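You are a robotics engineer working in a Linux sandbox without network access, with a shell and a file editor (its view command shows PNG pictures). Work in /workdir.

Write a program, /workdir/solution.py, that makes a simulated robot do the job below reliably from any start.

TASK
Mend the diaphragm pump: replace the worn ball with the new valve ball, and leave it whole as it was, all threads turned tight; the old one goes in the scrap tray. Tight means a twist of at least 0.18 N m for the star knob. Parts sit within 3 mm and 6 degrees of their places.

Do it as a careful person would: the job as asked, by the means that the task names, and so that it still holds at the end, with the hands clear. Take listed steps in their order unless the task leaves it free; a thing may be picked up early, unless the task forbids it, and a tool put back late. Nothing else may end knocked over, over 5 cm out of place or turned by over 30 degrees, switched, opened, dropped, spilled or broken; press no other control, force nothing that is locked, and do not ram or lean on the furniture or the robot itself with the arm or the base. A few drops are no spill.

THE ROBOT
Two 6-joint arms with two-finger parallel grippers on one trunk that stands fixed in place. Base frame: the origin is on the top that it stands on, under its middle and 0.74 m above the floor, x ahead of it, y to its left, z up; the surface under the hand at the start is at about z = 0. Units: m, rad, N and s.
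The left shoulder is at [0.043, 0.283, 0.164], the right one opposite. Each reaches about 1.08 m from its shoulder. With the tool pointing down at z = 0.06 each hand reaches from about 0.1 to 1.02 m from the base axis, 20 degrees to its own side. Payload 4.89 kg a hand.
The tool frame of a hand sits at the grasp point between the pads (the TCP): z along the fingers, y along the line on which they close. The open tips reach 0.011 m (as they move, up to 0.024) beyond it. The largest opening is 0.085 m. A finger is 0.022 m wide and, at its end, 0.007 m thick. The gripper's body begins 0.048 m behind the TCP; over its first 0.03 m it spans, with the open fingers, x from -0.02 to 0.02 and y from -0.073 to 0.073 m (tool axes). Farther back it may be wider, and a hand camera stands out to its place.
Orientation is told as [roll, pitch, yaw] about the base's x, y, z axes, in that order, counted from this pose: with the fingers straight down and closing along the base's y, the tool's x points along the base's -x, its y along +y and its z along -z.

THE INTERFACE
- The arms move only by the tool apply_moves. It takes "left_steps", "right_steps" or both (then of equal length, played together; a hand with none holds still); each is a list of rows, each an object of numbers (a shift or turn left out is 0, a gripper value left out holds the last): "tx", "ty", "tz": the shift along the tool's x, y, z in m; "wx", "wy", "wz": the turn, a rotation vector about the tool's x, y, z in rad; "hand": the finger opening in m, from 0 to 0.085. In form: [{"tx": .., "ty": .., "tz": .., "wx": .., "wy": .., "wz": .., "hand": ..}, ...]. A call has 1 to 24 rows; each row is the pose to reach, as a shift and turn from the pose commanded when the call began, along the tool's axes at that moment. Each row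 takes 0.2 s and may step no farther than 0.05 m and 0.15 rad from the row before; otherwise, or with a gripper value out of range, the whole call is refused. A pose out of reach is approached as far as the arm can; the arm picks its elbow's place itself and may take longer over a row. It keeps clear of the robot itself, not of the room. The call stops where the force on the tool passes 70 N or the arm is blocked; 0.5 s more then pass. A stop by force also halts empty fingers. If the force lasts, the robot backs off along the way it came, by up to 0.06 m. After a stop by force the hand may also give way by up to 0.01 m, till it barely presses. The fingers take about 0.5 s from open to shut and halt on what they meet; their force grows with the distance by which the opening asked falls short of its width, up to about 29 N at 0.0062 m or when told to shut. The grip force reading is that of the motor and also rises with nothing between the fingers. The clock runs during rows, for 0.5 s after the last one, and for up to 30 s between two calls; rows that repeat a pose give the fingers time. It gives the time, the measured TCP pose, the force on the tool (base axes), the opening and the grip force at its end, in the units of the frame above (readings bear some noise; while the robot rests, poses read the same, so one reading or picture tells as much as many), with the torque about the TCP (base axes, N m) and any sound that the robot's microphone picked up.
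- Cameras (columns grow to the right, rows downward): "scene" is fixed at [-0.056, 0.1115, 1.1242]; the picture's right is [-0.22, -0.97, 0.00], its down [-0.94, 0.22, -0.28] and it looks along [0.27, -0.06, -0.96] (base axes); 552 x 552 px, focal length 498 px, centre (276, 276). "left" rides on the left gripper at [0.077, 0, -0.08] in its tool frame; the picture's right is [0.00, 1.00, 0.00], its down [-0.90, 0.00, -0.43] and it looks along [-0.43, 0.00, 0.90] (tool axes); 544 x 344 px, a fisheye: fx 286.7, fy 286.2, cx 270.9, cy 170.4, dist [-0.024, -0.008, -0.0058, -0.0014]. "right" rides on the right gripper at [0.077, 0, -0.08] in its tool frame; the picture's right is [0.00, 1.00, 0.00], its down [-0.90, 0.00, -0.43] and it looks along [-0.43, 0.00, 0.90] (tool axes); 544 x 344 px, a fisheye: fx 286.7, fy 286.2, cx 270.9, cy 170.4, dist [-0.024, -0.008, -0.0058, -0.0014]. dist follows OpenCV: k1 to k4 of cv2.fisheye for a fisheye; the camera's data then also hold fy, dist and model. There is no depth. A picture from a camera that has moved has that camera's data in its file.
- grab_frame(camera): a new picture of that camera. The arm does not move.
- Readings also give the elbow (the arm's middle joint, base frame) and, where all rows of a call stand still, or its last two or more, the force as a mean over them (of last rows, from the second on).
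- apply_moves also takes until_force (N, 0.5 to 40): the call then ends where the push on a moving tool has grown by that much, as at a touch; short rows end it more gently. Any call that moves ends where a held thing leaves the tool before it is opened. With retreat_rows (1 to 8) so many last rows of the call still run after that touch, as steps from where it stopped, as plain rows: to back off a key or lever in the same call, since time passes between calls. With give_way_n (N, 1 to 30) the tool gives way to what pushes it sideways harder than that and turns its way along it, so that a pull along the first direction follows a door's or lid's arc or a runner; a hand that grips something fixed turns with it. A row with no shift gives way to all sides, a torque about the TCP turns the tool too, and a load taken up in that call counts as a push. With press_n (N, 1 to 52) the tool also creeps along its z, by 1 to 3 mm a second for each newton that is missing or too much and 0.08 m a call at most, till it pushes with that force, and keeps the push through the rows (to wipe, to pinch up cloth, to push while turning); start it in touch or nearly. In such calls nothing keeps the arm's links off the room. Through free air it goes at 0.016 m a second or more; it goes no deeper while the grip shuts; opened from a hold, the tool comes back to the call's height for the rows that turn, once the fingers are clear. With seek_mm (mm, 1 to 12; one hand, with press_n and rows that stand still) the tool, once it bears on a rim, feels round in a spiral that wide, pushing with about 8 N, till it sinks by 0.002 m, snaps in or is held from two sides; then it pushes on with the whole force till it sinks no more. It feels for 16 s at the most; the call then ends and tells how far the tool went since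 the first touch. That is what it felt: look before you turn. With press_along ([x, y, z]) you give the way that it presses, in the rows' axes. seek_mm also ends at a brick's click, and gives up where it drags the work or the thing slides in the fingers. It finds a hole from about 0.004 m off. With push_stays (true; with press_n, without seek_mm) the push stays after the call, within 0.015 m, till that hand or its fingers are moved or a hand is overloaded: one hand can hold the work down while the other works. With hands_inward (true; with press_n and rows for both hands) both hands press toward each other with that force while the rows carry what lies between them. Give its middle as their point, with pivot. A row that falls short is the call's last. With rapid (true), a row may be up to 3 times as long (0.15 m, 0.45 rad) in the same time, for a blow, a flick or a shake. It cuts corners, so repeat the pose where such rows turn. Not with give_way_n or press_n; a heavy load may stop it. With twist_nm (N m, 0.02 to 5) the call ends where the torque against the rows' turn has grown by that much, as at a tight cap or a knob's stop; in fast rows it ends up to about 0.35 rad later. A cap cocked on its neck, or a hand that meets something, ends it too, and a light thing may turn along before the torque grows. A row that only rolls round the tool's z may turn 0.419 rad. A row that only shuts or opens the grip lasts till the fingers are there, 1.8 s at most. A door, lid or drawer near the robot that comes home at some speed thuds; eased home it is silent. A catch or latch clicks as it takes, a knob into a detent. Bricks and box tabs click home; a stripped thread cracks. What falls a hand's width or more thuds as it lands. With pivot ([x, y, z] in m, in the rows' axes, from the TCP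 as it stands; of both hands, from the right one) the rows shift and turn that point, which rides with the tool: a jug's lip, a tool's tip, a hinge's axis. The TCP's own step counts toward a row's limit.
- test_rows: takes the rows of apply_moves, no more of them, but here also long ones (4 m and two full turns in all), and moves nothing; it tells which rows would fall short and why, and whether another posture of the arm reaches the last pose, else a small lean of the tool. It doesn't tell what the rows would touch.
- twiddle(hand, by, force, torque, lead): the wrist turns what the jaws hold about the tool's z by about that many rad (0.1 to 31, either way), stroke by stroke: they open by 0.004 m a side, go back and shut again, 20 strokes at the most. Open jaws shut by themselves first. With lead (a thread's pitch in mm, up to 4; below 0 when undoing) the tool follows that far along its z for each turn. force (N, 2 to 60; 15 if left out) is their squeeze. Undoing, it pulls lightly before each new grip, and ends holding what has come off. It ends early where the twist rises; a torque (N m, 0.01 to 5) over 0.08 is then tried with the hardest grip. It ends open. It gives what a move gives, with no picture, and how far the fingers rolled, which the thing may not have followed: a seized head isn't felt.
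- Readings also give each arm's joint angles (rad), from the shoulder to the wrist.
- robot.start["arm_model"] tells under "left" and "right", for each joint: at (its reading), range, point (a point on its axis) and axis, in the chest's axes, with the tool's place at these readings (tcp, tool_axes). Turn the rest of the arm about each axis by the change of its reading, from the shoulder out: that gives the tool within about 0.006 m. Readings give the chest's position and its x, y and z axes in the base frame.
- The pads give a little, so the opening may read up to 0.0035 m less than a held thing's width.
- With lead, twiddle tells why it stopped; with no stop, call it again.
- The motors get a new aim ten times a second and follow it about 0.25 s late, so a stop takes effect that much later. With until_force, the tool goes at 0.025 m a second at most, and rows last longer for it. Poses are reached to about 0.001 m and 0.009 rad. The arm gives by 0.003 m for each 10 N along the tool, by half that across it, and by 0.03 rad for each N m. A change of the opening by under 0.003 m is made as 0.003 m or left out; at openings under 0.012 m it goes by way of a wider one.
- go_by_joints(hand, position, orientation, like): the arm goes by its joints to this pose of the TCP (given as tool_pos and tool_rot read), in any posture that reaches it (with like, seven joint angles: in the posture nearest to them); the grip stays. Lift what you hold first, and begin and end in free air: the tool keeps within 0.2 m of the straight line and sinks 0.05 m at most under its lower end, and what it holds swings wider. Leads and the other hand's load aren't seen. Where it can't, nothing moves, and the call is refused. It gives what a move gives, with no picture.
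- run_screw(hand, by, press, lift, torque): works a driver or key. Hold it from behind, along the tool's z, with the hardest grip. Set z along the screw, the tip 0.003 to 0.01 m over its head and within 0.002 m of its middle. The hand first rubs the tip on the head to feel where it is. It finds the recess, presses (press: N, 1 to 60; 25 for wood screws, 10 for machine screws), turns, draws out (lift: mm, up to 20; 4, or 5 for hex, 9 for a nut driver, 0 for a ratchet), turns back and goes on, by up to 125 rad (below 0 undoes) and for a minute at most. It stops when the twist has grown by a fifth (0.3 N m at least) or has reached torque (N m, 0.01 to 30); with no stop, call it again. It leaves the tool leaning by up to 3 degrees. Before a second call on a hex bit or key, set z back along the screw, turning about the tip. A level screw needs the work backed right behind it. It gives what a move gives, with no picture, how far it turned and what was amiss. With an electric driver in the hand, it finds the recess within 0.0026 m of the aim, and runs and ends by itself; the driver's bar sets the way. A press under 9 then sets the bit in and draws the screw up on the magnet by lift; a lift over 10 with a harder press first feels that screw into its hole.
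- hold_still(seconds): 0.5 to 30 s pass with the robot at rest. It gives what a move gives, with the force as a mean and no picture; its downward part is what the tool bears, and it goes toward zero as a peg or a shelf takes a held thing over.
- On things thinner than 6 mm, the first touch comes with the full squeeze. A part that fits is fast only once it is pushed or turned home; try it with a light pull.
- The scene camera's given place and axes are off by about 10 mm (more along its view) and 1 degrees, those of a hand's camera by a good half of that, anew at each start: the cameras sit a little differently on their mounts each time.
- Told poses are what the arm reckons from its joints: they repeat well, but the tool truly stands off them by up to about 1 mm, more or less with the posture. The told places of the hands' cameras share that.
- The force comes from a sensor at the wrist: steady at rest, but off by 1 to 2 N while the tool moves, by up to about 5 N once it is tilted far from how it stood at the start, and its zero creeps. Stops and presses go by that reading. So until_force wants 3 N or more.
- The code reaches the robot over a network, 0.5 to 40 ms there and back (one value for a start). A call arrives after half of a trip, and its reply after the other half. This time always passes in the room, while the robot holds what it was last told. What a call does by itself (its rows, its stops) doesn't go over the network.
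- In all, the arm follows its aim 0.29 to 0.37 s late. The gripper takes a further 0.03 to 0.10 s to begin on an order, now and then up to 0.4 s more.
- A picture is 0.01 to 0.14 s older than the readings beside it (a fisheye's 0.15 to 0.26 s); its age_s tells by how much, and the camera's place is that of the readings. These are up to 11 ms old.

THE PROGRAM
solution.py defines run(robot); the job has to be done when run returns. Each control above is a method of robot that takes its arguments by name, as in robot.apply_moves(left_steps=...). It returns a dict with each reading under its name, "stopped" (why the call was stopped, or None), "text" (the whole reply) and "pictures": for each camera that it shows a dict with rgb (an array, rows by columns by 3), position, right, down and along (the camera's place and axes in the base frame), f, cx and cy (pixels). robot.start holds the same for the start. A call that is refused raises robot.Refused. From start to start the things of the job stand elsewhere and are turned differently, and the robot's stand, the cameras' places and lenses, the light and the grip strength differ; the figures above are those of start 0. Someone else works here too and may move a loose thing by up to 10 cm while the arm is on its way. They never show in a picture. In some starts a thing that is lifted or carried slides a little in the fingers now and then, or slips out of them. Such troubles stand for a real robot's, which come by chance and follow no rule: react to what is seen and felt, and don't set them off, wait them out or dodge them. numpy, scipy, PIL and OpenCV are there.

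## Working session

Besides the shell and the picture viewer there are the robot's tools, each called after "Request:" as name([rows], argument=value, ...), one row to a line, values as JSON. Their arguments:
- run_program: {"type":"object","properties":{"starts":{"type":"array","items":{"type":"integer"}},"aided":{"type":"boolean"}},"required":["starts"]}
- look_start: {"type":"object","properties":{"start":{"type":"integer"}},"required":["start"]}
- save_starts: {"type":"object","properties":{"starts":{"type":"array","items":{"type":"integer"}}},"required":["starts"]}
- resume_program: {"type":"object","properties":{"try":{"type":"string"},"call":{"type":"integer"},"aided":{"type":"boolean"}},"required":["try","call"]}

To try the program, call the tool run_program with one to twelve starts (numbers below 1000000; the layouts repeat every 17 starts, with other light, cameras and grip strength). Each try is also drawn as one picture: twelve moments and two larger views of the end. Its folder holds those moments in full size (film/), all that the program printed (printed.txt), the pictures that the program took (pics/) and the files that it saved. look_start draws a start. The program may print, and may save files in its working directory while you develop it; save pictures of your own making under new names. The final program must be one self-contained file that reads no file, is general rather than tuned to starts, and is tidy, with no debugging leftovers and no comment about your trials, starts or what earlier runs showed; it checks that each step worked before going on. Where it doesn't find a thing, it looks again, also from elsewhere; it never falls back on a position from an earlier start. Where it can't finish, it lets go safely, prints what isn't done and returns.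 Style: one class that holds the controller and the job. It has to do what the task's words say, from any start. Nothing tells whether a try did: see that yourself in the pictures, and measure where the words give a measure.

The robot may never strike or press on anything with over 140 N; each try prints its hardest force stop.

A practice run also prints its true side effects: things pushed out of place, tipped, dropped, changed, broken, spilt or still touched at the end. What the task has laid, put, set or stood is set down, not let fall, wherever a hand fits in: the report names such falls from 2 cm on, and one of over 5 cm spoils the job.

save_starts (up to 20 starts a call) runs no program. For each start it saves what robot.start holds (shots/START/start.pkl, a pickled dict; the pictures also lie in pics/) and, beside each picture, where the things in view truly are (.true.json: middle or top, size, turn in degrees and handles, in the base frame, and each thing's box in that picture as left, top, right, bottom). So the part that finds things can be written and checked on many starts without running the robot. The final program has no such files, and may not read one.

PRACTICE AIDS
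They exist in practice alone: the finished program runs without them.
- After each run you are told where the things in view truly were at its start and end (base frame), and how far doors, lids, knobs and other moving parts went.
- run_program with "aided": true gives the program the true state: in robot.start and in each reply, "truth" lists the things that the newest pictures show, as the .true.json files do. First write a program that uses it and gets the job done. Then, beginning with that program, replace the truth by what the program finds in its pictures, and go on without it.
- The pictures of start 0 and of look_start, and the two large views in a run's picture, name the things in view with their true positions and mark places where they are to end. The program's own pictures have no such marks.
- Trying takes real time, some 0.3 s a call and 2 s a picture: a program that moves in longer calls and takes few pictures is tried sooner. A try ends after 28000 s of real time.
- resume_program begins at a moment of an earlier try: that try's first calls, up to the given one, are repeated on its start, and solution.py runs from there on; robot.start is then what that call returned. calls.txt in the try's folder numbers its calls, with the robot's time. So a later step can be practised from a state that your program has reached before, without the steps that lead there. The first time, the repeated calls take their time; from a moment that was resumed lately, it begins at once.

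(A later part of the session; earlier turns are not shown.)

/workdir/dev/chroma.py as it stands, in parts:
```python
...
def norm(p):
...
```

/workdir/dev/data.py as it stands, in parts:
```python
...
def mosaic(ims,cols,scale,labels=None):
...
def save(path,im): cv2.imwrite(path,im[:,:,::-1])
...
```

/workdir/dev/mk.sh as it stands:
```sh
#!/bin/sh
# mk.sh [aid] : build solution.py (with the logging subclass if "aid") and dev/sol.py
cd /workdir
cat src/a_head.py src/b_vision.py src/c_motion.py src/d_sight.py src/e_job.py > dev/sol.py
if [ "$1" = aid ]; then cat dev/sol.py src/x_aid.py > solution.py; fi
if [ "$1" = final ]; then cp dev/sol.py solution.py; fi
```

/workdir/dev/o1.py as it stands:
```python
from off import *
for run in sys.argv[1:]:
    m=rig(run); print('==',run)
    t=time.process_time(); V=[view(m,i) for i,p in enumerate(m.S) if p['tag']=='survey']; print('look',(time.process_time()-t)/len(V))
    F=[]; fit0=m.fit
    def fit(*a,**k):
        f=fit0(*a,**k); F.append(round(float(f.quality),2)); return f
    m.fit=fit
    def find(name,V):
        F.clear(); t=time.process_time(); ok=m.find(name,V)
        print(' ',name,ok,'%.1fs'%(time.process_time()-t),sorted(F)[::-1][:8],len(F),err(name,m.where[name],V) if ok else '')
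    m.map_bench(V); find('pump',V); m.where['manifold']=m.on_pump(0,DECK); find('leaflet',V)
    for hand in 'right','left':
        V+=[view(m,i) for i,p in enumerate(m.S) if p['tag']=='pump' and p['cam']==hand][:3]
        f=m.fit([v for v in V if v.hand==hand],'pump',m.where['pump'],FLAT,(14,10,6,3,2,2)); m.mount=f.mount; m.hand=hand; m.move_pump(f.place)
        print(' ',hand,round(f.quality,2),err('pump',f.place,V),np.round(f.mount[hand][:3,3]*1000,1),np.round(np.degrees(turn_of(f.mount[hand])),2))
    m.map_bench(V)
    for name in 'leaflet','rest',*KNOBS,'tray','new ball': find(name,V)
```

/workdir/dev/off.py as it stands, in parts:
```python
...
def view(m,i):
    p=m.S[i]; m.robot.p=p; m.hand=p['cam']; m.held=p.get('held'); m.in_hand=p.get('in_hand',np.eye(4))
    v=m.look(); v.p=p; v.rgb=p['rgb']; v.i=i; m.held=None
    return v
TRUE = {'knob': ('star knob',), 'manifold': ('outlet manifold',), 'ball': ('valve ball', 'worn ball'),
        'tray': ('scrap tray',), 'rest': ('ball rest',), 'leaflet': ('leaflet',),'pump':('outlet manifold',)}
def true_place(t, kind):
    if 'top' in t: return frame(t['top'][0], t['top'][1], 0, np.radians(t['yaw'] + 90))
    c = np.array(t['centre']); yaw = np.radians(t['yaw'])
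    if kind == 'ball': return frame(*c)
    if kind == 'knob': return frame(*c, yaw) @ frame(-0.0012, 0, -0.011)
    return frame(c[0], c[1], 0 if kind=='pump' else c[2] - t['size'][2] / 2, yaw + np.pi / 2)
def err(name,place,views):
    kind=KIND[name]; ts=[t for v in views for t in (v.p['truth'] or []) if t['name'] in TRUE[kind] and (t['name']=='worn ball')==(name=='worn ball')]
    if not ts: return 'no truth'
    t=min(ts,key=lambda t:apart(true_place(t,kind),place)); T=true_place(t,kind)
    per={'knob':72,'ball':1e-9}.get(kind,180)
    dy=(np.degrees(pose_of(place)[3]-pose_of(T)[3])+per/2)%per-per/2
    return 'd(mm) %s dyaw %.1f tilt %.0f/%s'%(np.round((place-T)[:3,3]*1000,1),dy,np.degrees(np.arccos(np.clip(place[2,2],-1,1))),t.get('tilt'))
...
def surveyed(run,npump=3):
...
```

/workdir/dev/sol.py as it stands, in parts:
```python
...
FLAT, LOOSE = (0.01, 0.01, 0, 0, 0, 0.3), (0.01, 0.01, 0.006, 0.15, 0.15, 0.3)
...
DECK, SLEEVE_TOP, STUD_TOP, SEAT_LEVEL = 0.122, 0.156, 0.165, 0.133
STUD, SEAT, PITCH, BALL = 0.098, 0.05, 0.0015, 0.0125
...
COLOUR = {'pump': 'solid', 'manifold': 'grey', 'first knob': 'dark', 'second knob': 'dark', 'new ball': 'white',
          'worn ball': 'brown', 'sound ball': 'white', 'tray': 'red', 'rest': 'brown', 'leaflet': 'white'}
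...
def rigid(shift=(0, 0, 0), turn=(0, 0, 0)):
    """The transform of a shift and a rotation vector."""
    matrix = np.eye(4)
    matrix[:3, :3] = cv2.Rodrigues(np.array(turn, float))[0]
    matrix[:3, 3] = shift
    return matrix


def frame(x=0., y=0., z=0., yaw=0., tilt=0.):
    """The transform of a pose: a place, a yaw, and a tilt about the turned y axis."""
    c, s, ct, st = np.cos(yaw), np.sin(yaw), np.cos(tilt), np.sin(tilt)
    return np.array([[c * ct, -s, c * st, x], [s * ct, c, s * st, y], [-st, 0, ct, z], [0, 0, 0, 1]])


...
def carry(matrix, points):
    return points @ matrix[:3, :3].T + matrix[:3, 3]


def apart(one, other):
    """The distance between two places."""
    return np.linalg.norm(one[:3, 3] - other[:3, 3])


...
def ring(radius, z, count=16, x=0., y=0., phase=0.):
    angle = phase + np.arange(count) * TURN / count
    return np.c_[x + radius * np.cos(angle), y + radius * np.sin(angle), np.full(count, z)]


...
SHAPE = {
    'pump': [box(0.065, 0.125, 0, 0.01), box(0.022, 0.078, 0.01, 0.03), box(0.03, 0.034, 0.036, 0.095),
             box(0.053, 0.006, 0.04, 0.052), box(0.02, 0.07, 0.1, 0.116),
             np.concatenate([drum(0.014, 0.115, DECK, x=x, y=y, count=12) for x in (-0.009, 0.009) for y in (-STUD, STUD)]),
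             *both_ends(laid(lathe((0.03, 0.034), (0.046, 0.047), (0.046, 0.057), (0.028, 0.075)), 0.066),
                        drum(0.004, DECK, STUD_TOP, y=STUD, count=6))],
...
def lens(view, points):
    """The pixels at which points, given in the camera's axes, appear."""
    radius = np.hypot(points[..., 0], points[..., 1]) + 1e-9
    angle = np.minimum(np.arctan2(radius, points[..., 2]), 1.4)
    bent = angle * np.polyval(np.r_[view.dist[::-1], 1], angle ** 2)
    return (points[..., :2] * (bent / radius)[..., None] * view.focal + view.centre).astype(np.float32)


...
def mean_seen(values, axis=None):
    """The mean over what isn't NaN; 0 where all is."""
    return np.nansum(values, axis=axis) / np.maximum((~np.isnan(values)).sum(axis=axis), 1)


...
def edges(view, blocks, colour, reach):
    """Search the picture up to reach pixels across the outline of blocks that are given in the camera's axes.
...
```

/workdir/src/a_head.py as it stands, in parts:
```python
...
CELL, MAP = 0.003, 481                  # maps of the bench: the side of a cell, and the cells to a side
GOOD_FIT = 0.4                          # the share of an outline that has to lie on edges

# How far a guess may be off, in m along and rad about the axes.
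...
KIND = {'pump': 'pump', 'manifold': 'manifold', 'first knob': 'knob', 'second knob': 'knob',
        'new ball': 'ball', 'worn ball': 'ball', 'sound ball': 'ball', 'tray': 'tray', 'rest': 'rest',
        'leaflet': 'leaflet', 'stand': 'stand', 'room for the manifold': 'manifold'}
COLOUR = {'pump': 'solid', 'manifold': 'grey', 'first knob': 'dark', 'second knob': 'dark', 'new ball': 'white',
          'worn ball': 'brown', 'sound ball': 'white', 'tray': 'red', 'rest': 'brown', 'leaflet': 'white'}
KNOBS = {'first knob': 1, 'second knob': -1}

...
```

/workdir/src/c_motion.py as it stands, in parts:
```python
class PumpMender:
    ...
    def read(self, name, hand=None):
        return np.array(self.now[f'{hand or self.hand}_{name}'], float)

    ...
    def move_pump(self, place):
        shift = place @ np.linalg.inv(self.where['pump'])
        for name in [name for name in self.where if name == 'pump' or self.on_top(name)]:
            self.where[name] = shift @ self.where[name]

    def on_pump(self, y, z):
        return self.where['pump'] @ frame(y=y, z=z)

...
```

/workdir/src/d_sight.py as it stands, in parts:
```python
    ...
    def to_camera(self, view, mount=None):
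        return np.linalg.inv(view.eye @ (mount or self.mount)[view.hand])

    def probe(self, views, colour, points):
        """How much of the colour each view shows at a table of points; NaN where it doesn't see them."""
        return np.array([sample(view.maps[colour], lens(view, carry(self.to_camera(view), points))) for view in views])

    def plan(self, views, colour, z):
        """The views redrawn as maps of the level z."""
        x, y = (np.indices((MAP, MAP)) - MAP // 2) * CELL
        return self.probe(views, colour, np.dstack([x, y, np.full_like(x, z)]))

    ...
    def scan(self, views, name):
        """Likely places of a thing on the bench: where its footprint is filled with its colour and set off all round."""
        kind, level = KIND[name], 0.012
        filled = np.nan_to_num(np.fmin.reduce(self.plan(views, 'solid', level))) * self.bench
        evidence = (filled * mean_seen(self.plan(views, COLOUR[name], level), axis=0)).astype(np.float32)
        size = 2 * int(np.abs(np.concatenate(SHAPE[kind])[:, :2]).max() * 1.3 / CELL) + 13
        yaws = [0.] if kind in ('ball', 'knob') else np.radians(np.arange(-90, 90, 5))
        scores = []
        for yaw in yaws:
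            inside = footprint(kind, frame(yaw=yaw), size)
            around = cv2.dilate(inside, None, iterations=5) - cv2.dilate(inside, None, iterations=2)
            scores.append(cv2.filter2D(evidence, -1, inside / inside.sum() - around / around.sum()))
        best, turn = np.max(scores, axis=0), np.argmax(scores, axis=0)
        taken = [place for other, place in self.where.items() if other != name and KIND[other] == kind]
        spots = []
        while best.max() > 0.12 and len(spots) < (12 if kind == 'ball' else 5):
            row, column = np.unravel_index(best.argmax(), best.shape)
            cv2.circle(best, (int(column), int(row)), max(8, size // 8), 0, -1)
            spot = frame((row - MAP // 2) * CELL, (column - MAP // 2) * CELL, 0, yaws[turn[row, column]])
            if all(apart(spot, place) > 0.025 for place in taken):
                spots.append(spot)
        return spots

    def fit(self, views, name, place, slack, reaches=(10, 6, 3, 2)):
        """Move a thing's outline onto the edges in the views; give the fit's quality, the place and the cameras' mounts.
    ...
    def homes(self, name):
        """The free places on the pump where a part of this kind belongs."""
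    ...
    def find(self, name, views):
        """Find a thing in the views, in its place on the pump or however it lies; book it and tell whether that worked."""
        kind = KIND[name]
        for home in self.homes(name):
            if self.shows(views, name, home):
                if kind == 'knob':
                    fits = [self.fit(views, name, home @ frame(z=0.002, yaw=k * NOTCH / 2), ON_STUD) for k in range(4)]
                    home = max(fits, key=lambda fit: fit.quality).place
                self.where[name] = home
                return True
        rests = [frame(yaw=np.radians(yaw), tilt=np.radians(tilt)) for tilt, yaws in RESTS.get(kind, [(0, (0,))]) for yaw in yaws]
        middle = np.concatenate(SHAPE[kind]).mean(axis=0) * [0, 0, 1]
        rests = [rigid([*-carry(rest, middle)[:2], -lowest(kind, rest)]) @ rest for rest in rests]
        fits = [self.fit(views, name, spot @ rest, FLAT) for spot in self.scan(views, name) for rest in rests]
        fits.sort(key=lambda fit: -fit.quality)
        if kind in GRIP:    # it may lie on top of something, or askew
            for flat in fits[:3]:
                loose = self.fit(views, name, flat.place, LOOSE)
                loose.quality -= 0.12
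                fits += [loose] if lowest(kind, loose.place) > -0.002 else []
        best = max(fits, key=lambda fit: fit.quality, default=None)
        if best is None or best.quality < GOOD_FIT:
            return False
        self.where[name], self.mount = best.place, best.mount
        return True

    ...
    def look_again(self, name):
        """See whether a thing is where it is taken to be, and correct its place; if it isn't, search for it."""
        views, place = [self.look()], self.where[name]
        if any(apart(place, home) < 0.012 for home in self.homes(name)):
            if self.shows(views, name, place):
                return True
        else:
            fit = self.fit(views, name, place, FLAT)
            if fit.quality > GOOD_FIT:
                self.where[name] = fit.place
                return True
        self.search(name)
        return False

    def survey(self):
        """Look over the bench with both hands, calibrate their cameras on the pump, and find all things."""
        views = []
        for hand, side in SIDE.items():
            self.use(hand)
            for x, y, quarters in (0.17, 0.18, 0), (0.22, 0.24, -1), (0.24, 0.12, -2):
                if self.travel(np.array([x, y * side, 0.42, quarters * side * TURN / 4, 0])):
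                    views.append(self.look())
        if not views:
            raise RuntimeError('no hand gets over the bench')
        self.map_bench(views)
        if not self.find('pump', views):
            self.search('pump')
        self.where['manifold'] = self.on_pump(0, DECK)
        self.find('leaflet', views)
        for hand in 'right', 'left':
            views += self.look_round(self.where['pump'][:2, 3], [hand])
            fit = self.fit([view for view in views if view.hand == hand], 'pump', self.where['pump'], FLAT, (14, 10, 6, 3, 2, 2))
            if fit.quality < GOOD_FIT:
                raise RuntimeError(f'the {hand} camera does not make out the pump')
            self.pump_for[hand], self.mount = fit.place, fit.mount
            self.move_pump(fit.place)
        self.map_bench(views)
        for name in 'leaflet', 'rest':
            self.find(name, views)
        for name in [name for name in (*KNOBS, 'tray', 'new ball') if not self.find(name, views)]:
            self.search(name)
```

View /workdir/v/a.png

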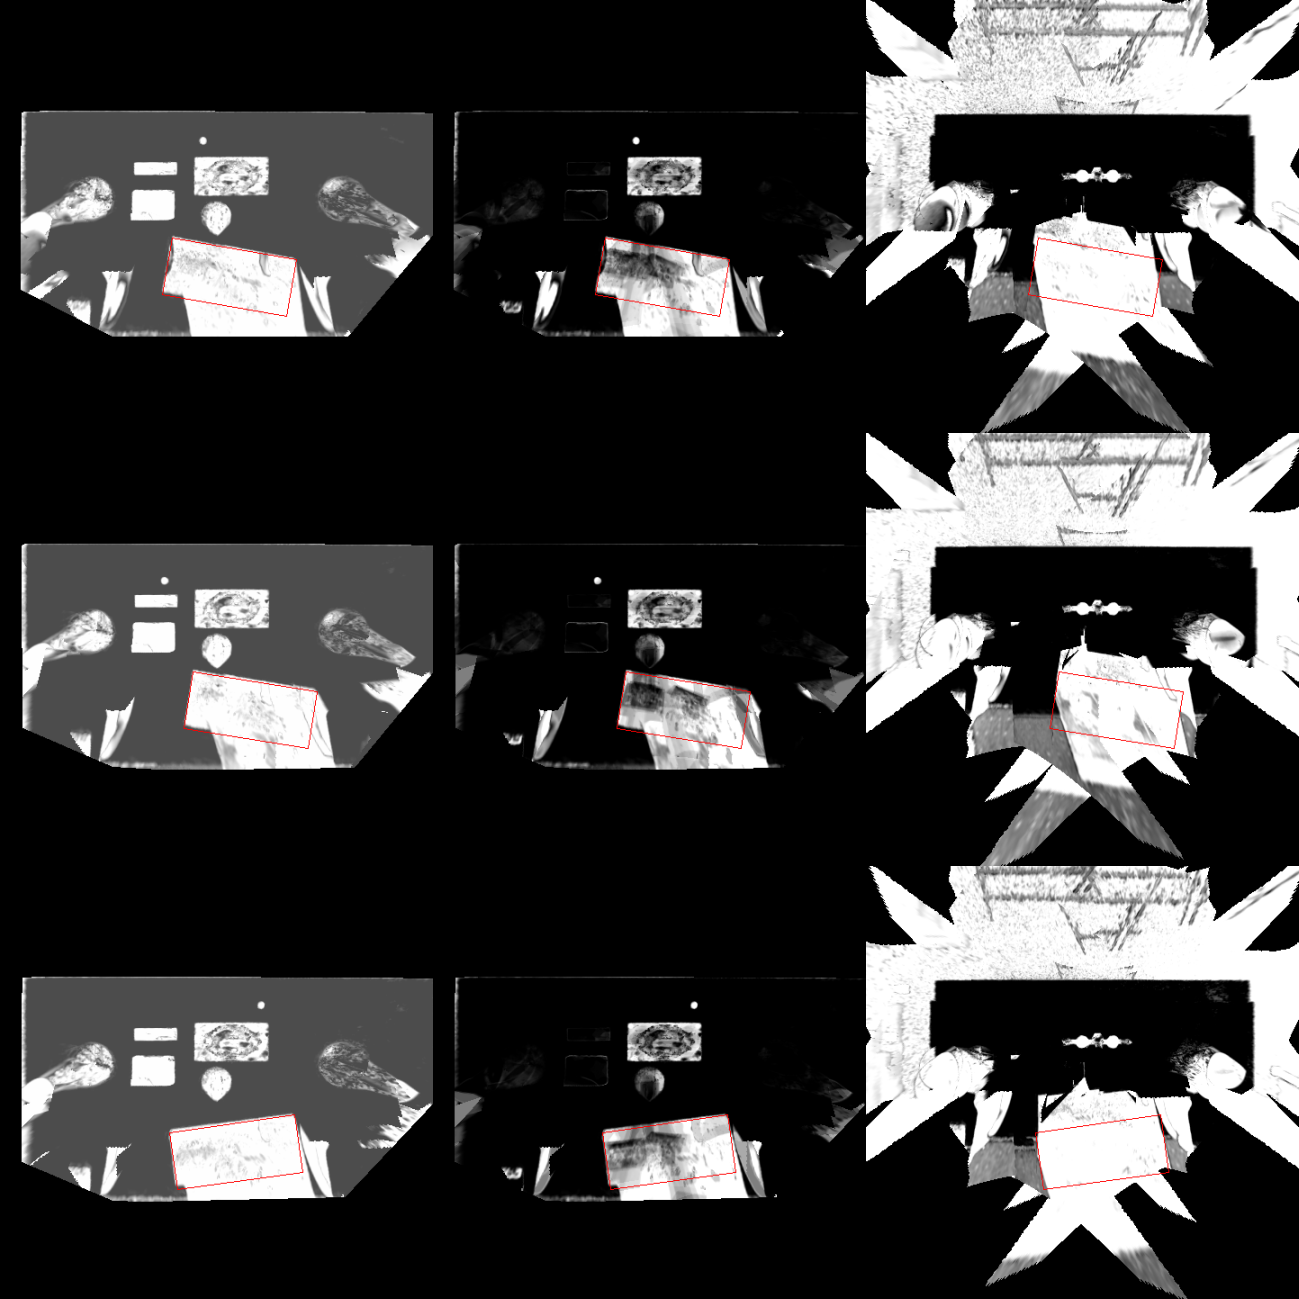

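```bash
cd /workdir; python3 - <<'EOF'
p='src/d_sight.py'; s=open(p).read()
s=s.replace("self.plan(views, 'solid', level))) * self.bench","self.plan(views, 'solid', level)))")
s=s.replace("best, turn = np.max(scores, axis=0), np.argmax(scores, axis=0)","best, turn = np.max(scores, axis=0) * self.bench, np.argmax(scores, axis=0)")
s=s.replace("best.quality < GOOD_FIT:","best.quality < GOOD_FIT[kind]:").replace("if fit.quality > GOOD_FIT:","if fit.quality > GOOD_FIT[KIND[name]]:").replace("if fit.quality < GOOD_FIT:","if fit.quality < GOOD_FIT['pump']:")
open(p,'w').write(s)
p='src/a_head.py'; s=open(p).read()
s=s.replace("'leaflet': 'white'}","'leaflet': 'solid'}")
s=s.replace("GOOD_FIT = 0.4                          # the share of an outline that has to lie on edges\n","")
s=s.replace("KNOBS = {","""GOOD_FIT = {'pump': 0.6, 'manifold': 0.45, 'knob': 0.5, 'ball': 0.7, 'tray': 0.5, 'rest': 0.5, 'leaflet': 0.5}
KNOBS = {""")
open(p,'w').write(s)
EOF
dev/mk.sh; cd dev;  (python3 o1.py 011_start1 011_start3 011_start4 011_start5 011_start6 015_start3 > ../v/o1a.txt 2>&1 &  python3 o1.py 011_start8 011_start11 011_start12 011_start15 011_start16 > ../v/o1b.txt 2>&1; wait); cat ../v/o1a.txt ../v/o1b.txt | grep -E "==|leaflet|False|ball" | sed 's/, [-0-9.]*, [-0-9.]*, [-0-9.]*, [-0-9.]*\] /] /' | cut -c1-130
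```

```text
== 011_start1
  leaflet True 1.0s [0.91, 0.48, 0.4, 0.28] 10 d(mm) [-1.3  0.9 -0.5] dyaw -0.2 tilt 0/0
  leaflet True 1.6s [0.94, 0.46, 0.25, 0.23] 10 d(mm) [ 0.3 -0.2 -0.5] dyaw -0.1 tilt 0/0
  new ball True 0.8s [1.0, 1.0, 0.55, 0.52] 15 d(mm) [-0.1  1.1 -0.4] dyaw 0.0 tilt 0/0
== 011_start3
  leaflet True 0.9s [0.76, 0.56, 0.34, 0.27] 10 no truth
  leaflet True 1.4s [0.76, 0.51, 0.38, 0.36] 10 d(mm) [-3.5  0.2 -0.5] dyaw 0.4 tilt 0/0
  new ball True 1.0s [1.0, 1.0, 0.53, 0.45] 15 d(mm) [-0.6 -1.  -0.4] dyaw 0.0 tilt 0/0
== 011_start4
  leaflet True 1.4s [0.97, 0.74, 0.3, 0.24] 10 d(mm) [ 1.3  0.5 -0.5] dyaw -0.2 tilt 0/0
  leaflet True 2.0s [0.97, 0.62, 0.52, 0.3] 10 d(mm) [ 2.5  1.5 -0.5] dyaw -0.4 tilt 0/0
  new ball True 0.8s [1.0, 1.0, 0.57, 0.54] 15 d(mm) [-0.2 -1.2 -0.4] dyaw 0.0 tilt 0/0
== 011_start5
  leaflet True 1.0s [0.92, 0.5, 0.45, 0.33] 10 d(mm) [ 3.9  0.7 -0.5] dyaw 0.0 tilt 0/0
  leaflet True 1.8s [0.98, 0.62, 0.15, 0.12] 10 d(mm) [ 4.3  2.2 -0.5] dyaw 0.1 tilt 0/0
  new ball True 0.7s [1.0, 1.0, 0.55, 0.54] 15 d(mm) [ 0.   1.1 -0.4] dyaw 0.0 tilt 0/0
== 011_start6
  leaflet True 1.4s [0.91, 0.37, 0.24, -0.23] 10 d(mm) [ 3.5  2.3 -0.5] dyaw -0.1 tilt 0/0
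  leaflet True 2.6s [0.94, 0.41, 0.25, -0.09] 10 d(mm) [ 3.5  0.5 -0.5] dyaw -0.1 tilt 0/0
  new ball True 0.7s [1.0, 1.0, 0.56, 0.47] 15 d(mm) [ 0.4 -0.9 -0.4] dyaw 0.0 tilt 0/0
== 015_start3
  leaflet True 0.9s [0.78, 0.56, 0.34, 0.25] 10 no truth
  leaflet True 1.9s [0.77, 0.52, 0.36, 0.27] 10 d(mm) [-3.7 -0.5 -0.5] dyaw 0.4 tilt 0/0
  new ball True 1.0s [1.0, 1.0, 0.48, 0.48] 15 d(mm) [-0.7 -0.8 -0.4] dyaw 0.0 tilt 0/0
== 011_start8
  leaflet True 0.9s [0.66, 0.29, 0.08, 0.06] 10 no truth
  leaflet True 1.5s [0.71, 0.27, 0.11, -0.08] 10 d(mm) [-4.   0.7 -0.5] dyaw -0.1 tilt 0/0
  new ball True 0.7s [1.0, 1.0, 0.49, 0.48] 15 d(mm) [-0.4 -0.1 -0.4] dyaw 0.0 tilt 0/0
== 011_start11
  leaflet True 0.9s [0.73, 0.23, 0.19, 0.1] 10 no truth
  leaflet True 1.5s [0.72, 0.38, 0.3, 0.29] 10 d(mm) [-1.1 -0.2 -0.5] dyaw -0.1 tilt 0/0
  new ball True 0.7s [1.0, 1.0, 0.51, 0.51] 15 d(mm) [ 1.  -1.4 -0.4] dyaw 0.0 tilt 0/0
== 011_start12
  leaflet True 1.5s [0.97, 0.4, 0.37, 0.09] 10 d(mm) [ 0.7 -1.6 -0.5] dyaw -0.4 tilt 0/0
  leaflet True 2.6s [0.94, 0.46, 0.39, 0.17] 10 d(mm) [ 2.  -1.3 -0.5] dyaw -0.2 tilt 0/0
  new ball True 1.1s [1.0, 1.0, 0.54, 0.5] 15 d(mm) [ 0.1  0.  -0.4] dyaw 0.0 tilt 0/0
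== 011_start15
  leaflet True 1.3s [0.77, 0.35, 0.15, 0.12] 10 no truth
  leaflet True 2.0s [0.77, 0.54, 0.45, 0.39] 10 d(mm) [-3.   0.7 -0.5] dyaw -0.5 tilt 0/0
  new ball True 0.7s [1.0, 1.0, 0.53, 0.51] 15 d(mm) [ 0.3 -0.9 -0.4] dyaw 0.0 tilt 0/0
== 011_start16
  leaflet True 1.0s [0.91, 0.73, 0.43, 0.39] 10 d(mm) [ 0.7  0.5 -0.5] dyaw 0.4 tilt 0/0
  leaflet True 2.5s [0.96, 0.66, 0.6, 0.51] 10 d(mm) [ 1.9  0.3 -0.5] dyaw 0.2 tilt 0/0
  new ball True 1.0s [1.0, 1.0, 0.52, 0.5] 15 d(mm) [ 0.3  0.4 -0.4] dyaw 0.0 tilt 0/0
```

```bash
cd /workdir/dev; cat > o3.py <<'EOF'
from off import *
rng=np.random.default_rng(0)
for run in sys.argv[1:]:
    m,V=surveyed(run); print('==',run)
    def seen(v,colour,place,r,z): return float(mean_seen(m.probe([v],colour,carry(place,ring(r,z))[None])))
    for i,p in enumerate(m.S):
        if i<14: continue
        v=view(m,i); m.move_pump(m.pump_for[v.hand]); tag=p['tag']; name=tag.split(' ',1)[-1]
        T=p['truth']; out=''
        if tag.startswith('again') or tag=='tray':
            kind=KIND[name]; ts=[t for t in T if t['name'] in TRUE[kind] and (t['name']=='worn ball')==(name=='worn ball')]
            if not ts: print(i,tag,'no truth'); continue
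            t=min(ts,key=lambda t:apart(true_place(t,kind),p['where'][name])); P=true_place(t,kind)
            if P[2,3]>0.1:
                if kind=='manifold': h=m.on_pump(0,DECK); out='SHOWS %.2f'%(seen(v,'shade',h,0.004,0.054)-seen(v,'shade',h,0.0115,0.054))
                elif kind=='knob': h=m.homes(name)[0]; out='SHOWS %.2f'%seen(v,'dark',h,0.007,0.02)
                else:
                    h=min([m.on_pump(e*SEAT,SEAT_LEVEL) for e in (-1,1)],key=lambda h:apart(h,P)); out='SHOWS white %.2f brown %.2f'%(seen(v,'white',h,0.003,-0.006),seen(v,'brown',h,0.003,-0.006))
            else:
                f=m.fit([v],name,rigid(np.r_[rng.normal(0,0.002,2),0])@P@frame(yaw=0.1*rng.normal()),FLAT); out='fit %.2f %s'%(f.quality,err(name,f.place,[v]))
        # all pump places, whether or not the part is there
        there=lambda names,h,r=0.03:[t['name'][0] for t in T if t['name'] in names and 'centre' in t and np.linalg.norm(np.array(t['centre'])-h[:3,3])<r]
        h=m.on_pump(0,DECK); man=there(('outlet manifold',),h,0.04)
        ex=' | man%s %.2f'%(man,seen(v,'shade',h,0.004,0.054)-seen(v,'shade',h,0.0115,0.054))
        for e in (1,-1):
            h=m.on_pump(e*STUD,SLEEVE_TOP); ex+=' k%s %.2f'%(there(('star knob',),h),seen(v,'dark',h,0.007,0.02))
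        if not man:
          for e in (1,-1):
            h=m.on_pump(e*SEAT,SEAT_LEVEL); ex+=' b%s %.2f/%.2f'%(there(('valve ball','worn ball'),h,0.01),seen(v,'white',h,0.003,-0.006),seen(v,'brown',h,0.003,-0.006))
        print(i,v.hand[0],tag,out,ex.replace("'",""))
EOF
python3 o3.py 015_start3 015_start4
```

```text
== 015_start3
14 r hand first knob   | man[o] 0.42 k[s] 1.00 k[] 0.83
15 r hand first knob   | man[o] 0.00 k[s] 0.00 k[] 0.00
16 r again first knob fit 0.74 d(mm) [-0.3 -0.7  0. ] dyaw 0.7 tilt 0/0  | man[o] 0.00 k[s] 0.00 k[] 0.00
17 l hand second knob   | man[o] 0.20 k[] 0.00 k[] 0.00
18 l hand second knob   | man[o] 0.00 k[] 0.00 k[] 0.00
19 l again second knob fit 0.97 d(mm) [-1.9 -1.9  0. ] dyaw -0.1 tilt 0/0  | man[o] 0.00 k[] 0.00 k[] 0.00
20 r again manifold SHOWS 0.58  | man[o] 0.58 k[] 0.23 k[] 0.27
21 r jaws manifold   | man[o] 0.31 k[] 0.00 k[] 0.57
22 r hand manifold   | man[] 0.00 k[] 0.00 k[] 0.00 b[] 0.00/0.00 b[] 0.00/0.00
23 r hand manifold   | man[] 0.00 k[] 0.00 k[] 0.00 b[w] 0.00/0.00 b[v] 0.00/0.00
24 r again manifold fit 0.67 d(mm) [-0.7  0.6  0. ] dyaw 0.0 tilt 0/0  | man[] 0.00 k[] 0.00 k[] 0.00 b[w] 0.00/0.00 b[v] 0.00/0.00
25 r seats   | man[] 0.08 k[] 0.00 k[] 0.00 b[w] 0.00/1.00 b[v] 1.00/0.00
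26 r tray fit 0.88 d(mm) [-0.9  0.5  0. ] dyaw 0.7 tilt 0/None  | man[] 0.08 k[] 0.00 k[] 0.00 b[w] 0.00/1.00 b[v] 1.00/0.00
27 l again worn ball SHOWS white 0.00 brown 1.00  | man[] 0.02 k[] 0.00 k[] 0.00 b[w] 0.00/1.00 b[v] 1.00/0.00
28 l jaws worn ball   | man[] -0.04 k[] 0.00 k[] 0.00 b[w] 0.00/1.00 b[v] 1.00/0.00
29 l hand worn ball   | man[] 0.02 k[] 0.00 k[] 0.00 b[] 0.00/0.00 b[v] 0.99/0.00
30 l tray fit 0.96 d(mm) [-0.1  0.   0. ] dyaw -0.4 tilt 0/None  | man[] 0.02 k[] 0.00 k[] 0.00 b[] 0.00/0.00 b[v] 1.00/0.00
31 l hand worn ball   | man[] 0.00 k[] 0.00 k[] 0.00 b[] 0.00/0.00 b[v] 0.00/0.00
32 l again worn ball fit 0.60 d(mm) [-0.3 -0.2  0. ] dyaw 0.0 tilt 0/11  | man[] 0.00 k[] 0.00 k[] 0.00 b[] 0.00/0.00 b[v] 0.00/0.00
33 r again new ball fit 1.00 d(mm) [-0.1  0.3  0. ] dyaw 0.0 tilt 0/0  | man[] 0.00 k[] 0.00 k[] 0.00 b[] 0.00/0.00 b[] 0.00/0.00
34 r jaws new ball   | man[] 0.00 k[] 0.00 k[] 0.00 b[] 0.00/0.00 b[] 0.00/0.00
35 r hand new ball   | man[] 0.00 k[] 0.00 k[] 0.00 b[] 0.00/0.00 b[] 0.00/0.00
36 r hand new ball   | man[] -0.01 k[] 0.24 k[] 0.00 b[] 0.00/0.00 b[v] 1.00/0.00
37 r again new ball SHOWS white 1.00 brown 0.00  | man[] 0.01 k[] 0.00 k[] 0.00 b[v] 1.00/0.00 b[v] 1.00/0.00
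38 r again manifold fit 0.66 d(mm) [-0.6  0.8  0. ] dyaw 0.1 tilt 0/0  | man[] 0.00 k[] 0.00 k[] 0.00 b[v] 0.00/0.00 b[v] 0.00/0.00
39 r jaws manifold   | man[] 0.00 k[] 0.00 k[] 0.00 b[v] 0.00/0.00 b[] 0.00/0.00
40 r hand manifold   | man[] 0.00 k[] 0.00 k[] 0.00 b[v] 0.00/0.00 b[v] 0.00/0.00
41 r hand manifold   | man[] 0.00 k[] 0.00 k[] 0.00 b[v] 0.00/0.00 b[] 0.00/0.00
42 r again manifold SHOWS 0.60  | man[o] 0.60 k[] 0.20 k[] 0.25
43 r again first knob fit 0.86 d(mm) [ 0.2 -0.   0. ] dyaw 0.4 tilt 0/0  | man[o] 0.00 k[] 0.00 k[] 0.00
44 r again first knob fit 0.87 d(mm) [-0.6 -0.2  0. ] dyaw -0.4 tilt 0/0  | man[o] 0.00 k[] 0.00 k[] 0.00
45 r jaws first knob   | man[o] 0.00 k[] 0.00 k[] 0.00
46 r hand first knob   | man[o] 0.00 k[] 0.00 k[] 0.00
47 r hand first knob   | man[o] 0.51 k[] 0.06 k[] 0.16
48 r again first knob SHOWS 0.00  | man[o] 0.44 k[] 0.00 k[s] 1.00
49 l again second knob fit 0.88 d(mm) [-1.9 -1.3  0. ] dyaw -0.6 tilt 0/0  | man[o] 0.00 k[] 0.00 k[s] 0.00
50 l jaws second knob   | man[o] 0.00 k[] 0.00 k[s] 0.00
51 l hand second knob   | man[o] 0.00 k[] 0.00 k[s] 0.00
52 l hand second knob   | man[o] 0.26 k[] 0.04 k[s] 0.00
53 l again second knob SHOWS 0.83  | man[o] 0.47 k[s] 1.00 k[s] 0.83
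== 015_start4
14 l hand first knob   | man[o] 0.37 k[] 0.00 k[s] 0.00
15 l hand first knob   | man[o] 0.00 k[] 0.00 k[s] 0.00
16 l again first knob fit 0.79 d(mm) [ 1.  -0.5  0. ] dyaw 0.2 tilt 0/0  | man[o] 0.00 k[] 0.00 k[s] 0.00
17 r hand second knob   | man[o] 0.38 k[] 0.51 k[] 0.00
18 r hand second knob   | man[o] 0.00 k[] 0.00 k[] 0.00
19 r again second knob fit 0.62 d(mm) [-0.1 -1.   0. ] dyaw -0.7 tilt 0/0  | man[o] 0.00 k[] 0.00 k[] 0.00
20 l again manifold SHOWS 0.55  | man[o] 0.55 k[] 0.36 k[] 0.33
21 l jaws manifold   | man[o] 0.32 k[] 0.80 k[] 0.00
22 l hand manifold   | man[] 0.00 k[] 0.00 k[] 0.00 b[] 0.00/0.00 b[] 0.00/0.00
23 l hand manifold   | man[] 0.00 k[] 0.00 k[] 0.00 b[] 0.00/0.00 b[] 0.00/0.00
24 l again manifold fit 0.65 d(mm) [-0.5 -1.5  0. ] dyaw 0.4 tilt 0/0  | man[] 0.00 k[] 0.00 k[] 0.00 b[] 0.00/0.00 b[] 0.00/0.00
25 l seats   | man[] -0.01 k[] 0.03 k[] 0.04 b[v] 1.00/0.00 b[w] 0.00/1.00
26 l tray fit 0.83 d(mm) [ 1.8 -0.6  0. ] dyaw 1.8 tilt 0/None  | man[] -0.01 k[] 0.04 k[] 0.04 b[v] 1.00/0.00 b[w] 0.00/1.00
27 r again worn ball SHOWS white 0.00 brown 1.00  | man[] 0.00 k[] 0.00 k[] 0.08 b[v] 0.00/0.00 b[w] 0.00/1.00
28 r jaws worn ball   | man[] 0.00 k[] 0.00 k[] 0.14 b[v] 0.00/0.00 b[w] 0.00/1.00
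29 r hand worn ball   | man[] 0.00 k[] 0.00 k[] 0.08 b[v] 0.00/0.00 b[] 0.23/0.00
30 r tray fit 0.82 d(mm) [-0.1  1.2  0. ] dyaw 0.8 tilt 0/None  | man[] 0.00 k[] 0.00 k[] 0.09 b[v] 0.00/0.00 b[] 0.21/0.00
31 r hand worn ball   | man[] 0.00 k[] 0.00 k[] 0.00 b[v] 0.00/0.00 b[] 0.00/0.00
32 r again worn ball fit 0.47 d(mm) [-0.1  0.   0. ] dyaw 0.0 tilt 0/0  | man[] 0.00 k[] 0.00 k[] 0.00 b[v] 0.00/0.00 b[] 0.00/0.00
33 r again new ball fit 0.78 d(mm) [-1.4  0.3  0. ] dyaw -0.0 tilt 0/0  | man[] 0.00 k[] 0.00 k[] 0.00 b[v] 0.00/0.00 b[] 0.00/0.00
34 r jaws new ball   | man[] 0.00 k[] 0.00 k[] 0.00 b[v] 0.00/0.00 b[] 0.00/0.00
35 r hand new ball   | man[] 0.00 k[] 0.00 k[] 0.00 b[v] 0.00/0.00 b[] 0.00/0.00
36 r hand new ball   | man[] 0.00 k[] 0.00 k[] 0.26 b[v] 0.00/0.00 b[] 0.00/0.00
37 r again new ball SHOWS white 0.87 brown 0.00  | man[] 0.00 k[] 0.00 k[] 0.28 b[v] 0.00/0.00 b[v] 0.87/0.00
38 l again manifold fit 0.64 d(mm) [-0.8 -1.5  0. ] dyaw 0.4 tilt 0/0  | man[] 0.00 k[] 0.00 k[] 0.00 b[v] 0.00/0.00 b[v] 0.00/0.00
39 l jaws manifold   | man[] 0.00 k[] 0.00 k[] 0.00 b[v] 0.00/0.00 b[v] 0.00/0.00
40 l hand manifold   | man[] 0.00 k[] 0.00 k[] 0.00 b[v] 0.00/0.00 b[v] 0.00/0.00
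41 l hand manifold   | man[] 0.00 k[] 0.00 k[] 0.00 b[v] 0.00/0.00 b[v] 0.00/0.00
42 l again manifold SHOWS 0.52  | man[o] 0.52 k[] 0.37 k[] 0.24
43 l again first knob fit 0.87 d(mm) [ 0.6 -0.   0. ] dyaw -0.1 tilt 0/0  | man[o] 0.00 k[] 0.00 k[] 0.00
44 l jaws first knob   | man[o] 0.00 k[] 0.00 k[] 0.00
45 l hand first knob   | man[o] 0.00 k[] 0.00 k[] 0.00
46 l hand first knob   | man[o] 0.32 k[] 0.11 k[] 0.00
47 l again first knob SHOWS 1.00  | man[o] 0.48 k[s] 1.00 k[] 0.01
48 r again second knob fit 0.59 d(mm) [ 0.1 -0.6  0. ] dyaw 0.1 tilt 0/0  | man[o] 0.00 k[s] 0.00 k[] 0.00
49 r jaws second knob   | man[o] 0.00 k[s] 0.00 k[] 0.00
50 r hand second knob   | man[o] 0.00 k[s] 0.00 k[] 0.00
51 r hand second knob   | man[o] 0.41 k[s] 0.98 k[] 0.41
52 r again second knob SHOWS 1.00  | man[o] 0.49 k[s] 1.00 k[s] 1.00
```

```bash
cd /workdir/dev; cat >> off.py <<'EOF'
def closeup(m,v,name,place,half=60,scale=4,reach=2):
    """crops of picture, solid map and colour map with the outline's points"""
    c=lens(v,carry(m.to_camera(v),place[:3,3][None]+[0,0,0.005]))[0].round().astype(int)
    pts,out,miss,st,so,co=edges(v,[carry(m.to_camera(v)@place,b) for b in SHAPE[KIND[name]]],COLOUR[name],reach)
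    ims=[]
    for k,a in enumerate((v.rgb,v.maps['solid'],v.maps[COLOUR[name]])):
        if a.ndim==2: a=np.where(np.isnan(a)[...,None],[0,0,90],np.nan_to_num(a)[...,None]*255).astype(np.uint8)
        else: a=(255*(a/255.)**0.7).astype(np.uint8)
        a=cv2.warpAffine(a,np.array([[scale,0,(half-c[0])*scale+(scale-1)/2],[0,scale,(half-c[1])*scale+(scale-1)/2]],float),(2*half*scale,)*2,flags=cv2.INTER_CUBIC)
        if k<2:
          for u,s,mi in zip(lens(v,pts),st,miss):
            cv2.circle(a,tuple(((u-c+half)*scale+(scale-1)/2).round().astype(int).tolist()),2,(255,0,0) if s==0 else (255,255,0) if abs(mi)>1.5 else (0,255,0) if s>0.45 else (0,200,255),-1)
        ims.append(a)
    return ims
def truth_place(p,name,near=None):
    kind=KIND[name]; ts=[t for t in p['truth'] if t['name'] in TRUE[kind] and (t['name']=='worn ball')==(name=='worn ball')]
    near=p['where'][name] if near is None else near
    return min((true_place(t,kind) for t in ts),key=lambda P:apart(P,near))
EOF
cat > o4.py <<'EOF'
from off import *
ims=[]
for run,idx in (('015_start3',(32,24)),('015_start4',(32,33,19,48))):
    m,V=surveyed(run)
    for i in idx:
        v=view(m,i); name=v.p['tag'].split(' ',1)[1]; f=m.fit([v],name,truth_place(v.p,name),FLAT); print(run,i,f.quality)
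        ims+=closeup(m,v,name,f.place,*((140,1) if name=='manifold' else (47,3)))
save('../v/a.png',mosaic(ims,6,1))
EOF
python3 o4.py
```

```text
015_start3 32 0.56068045
015_start3 24 0.6677120937803998
015_start4 32 0.462214
015_start4 33 0.7578232780746792
015_start4 19 0.6146153336347535
015_start4 48 0.5931501117619601
```

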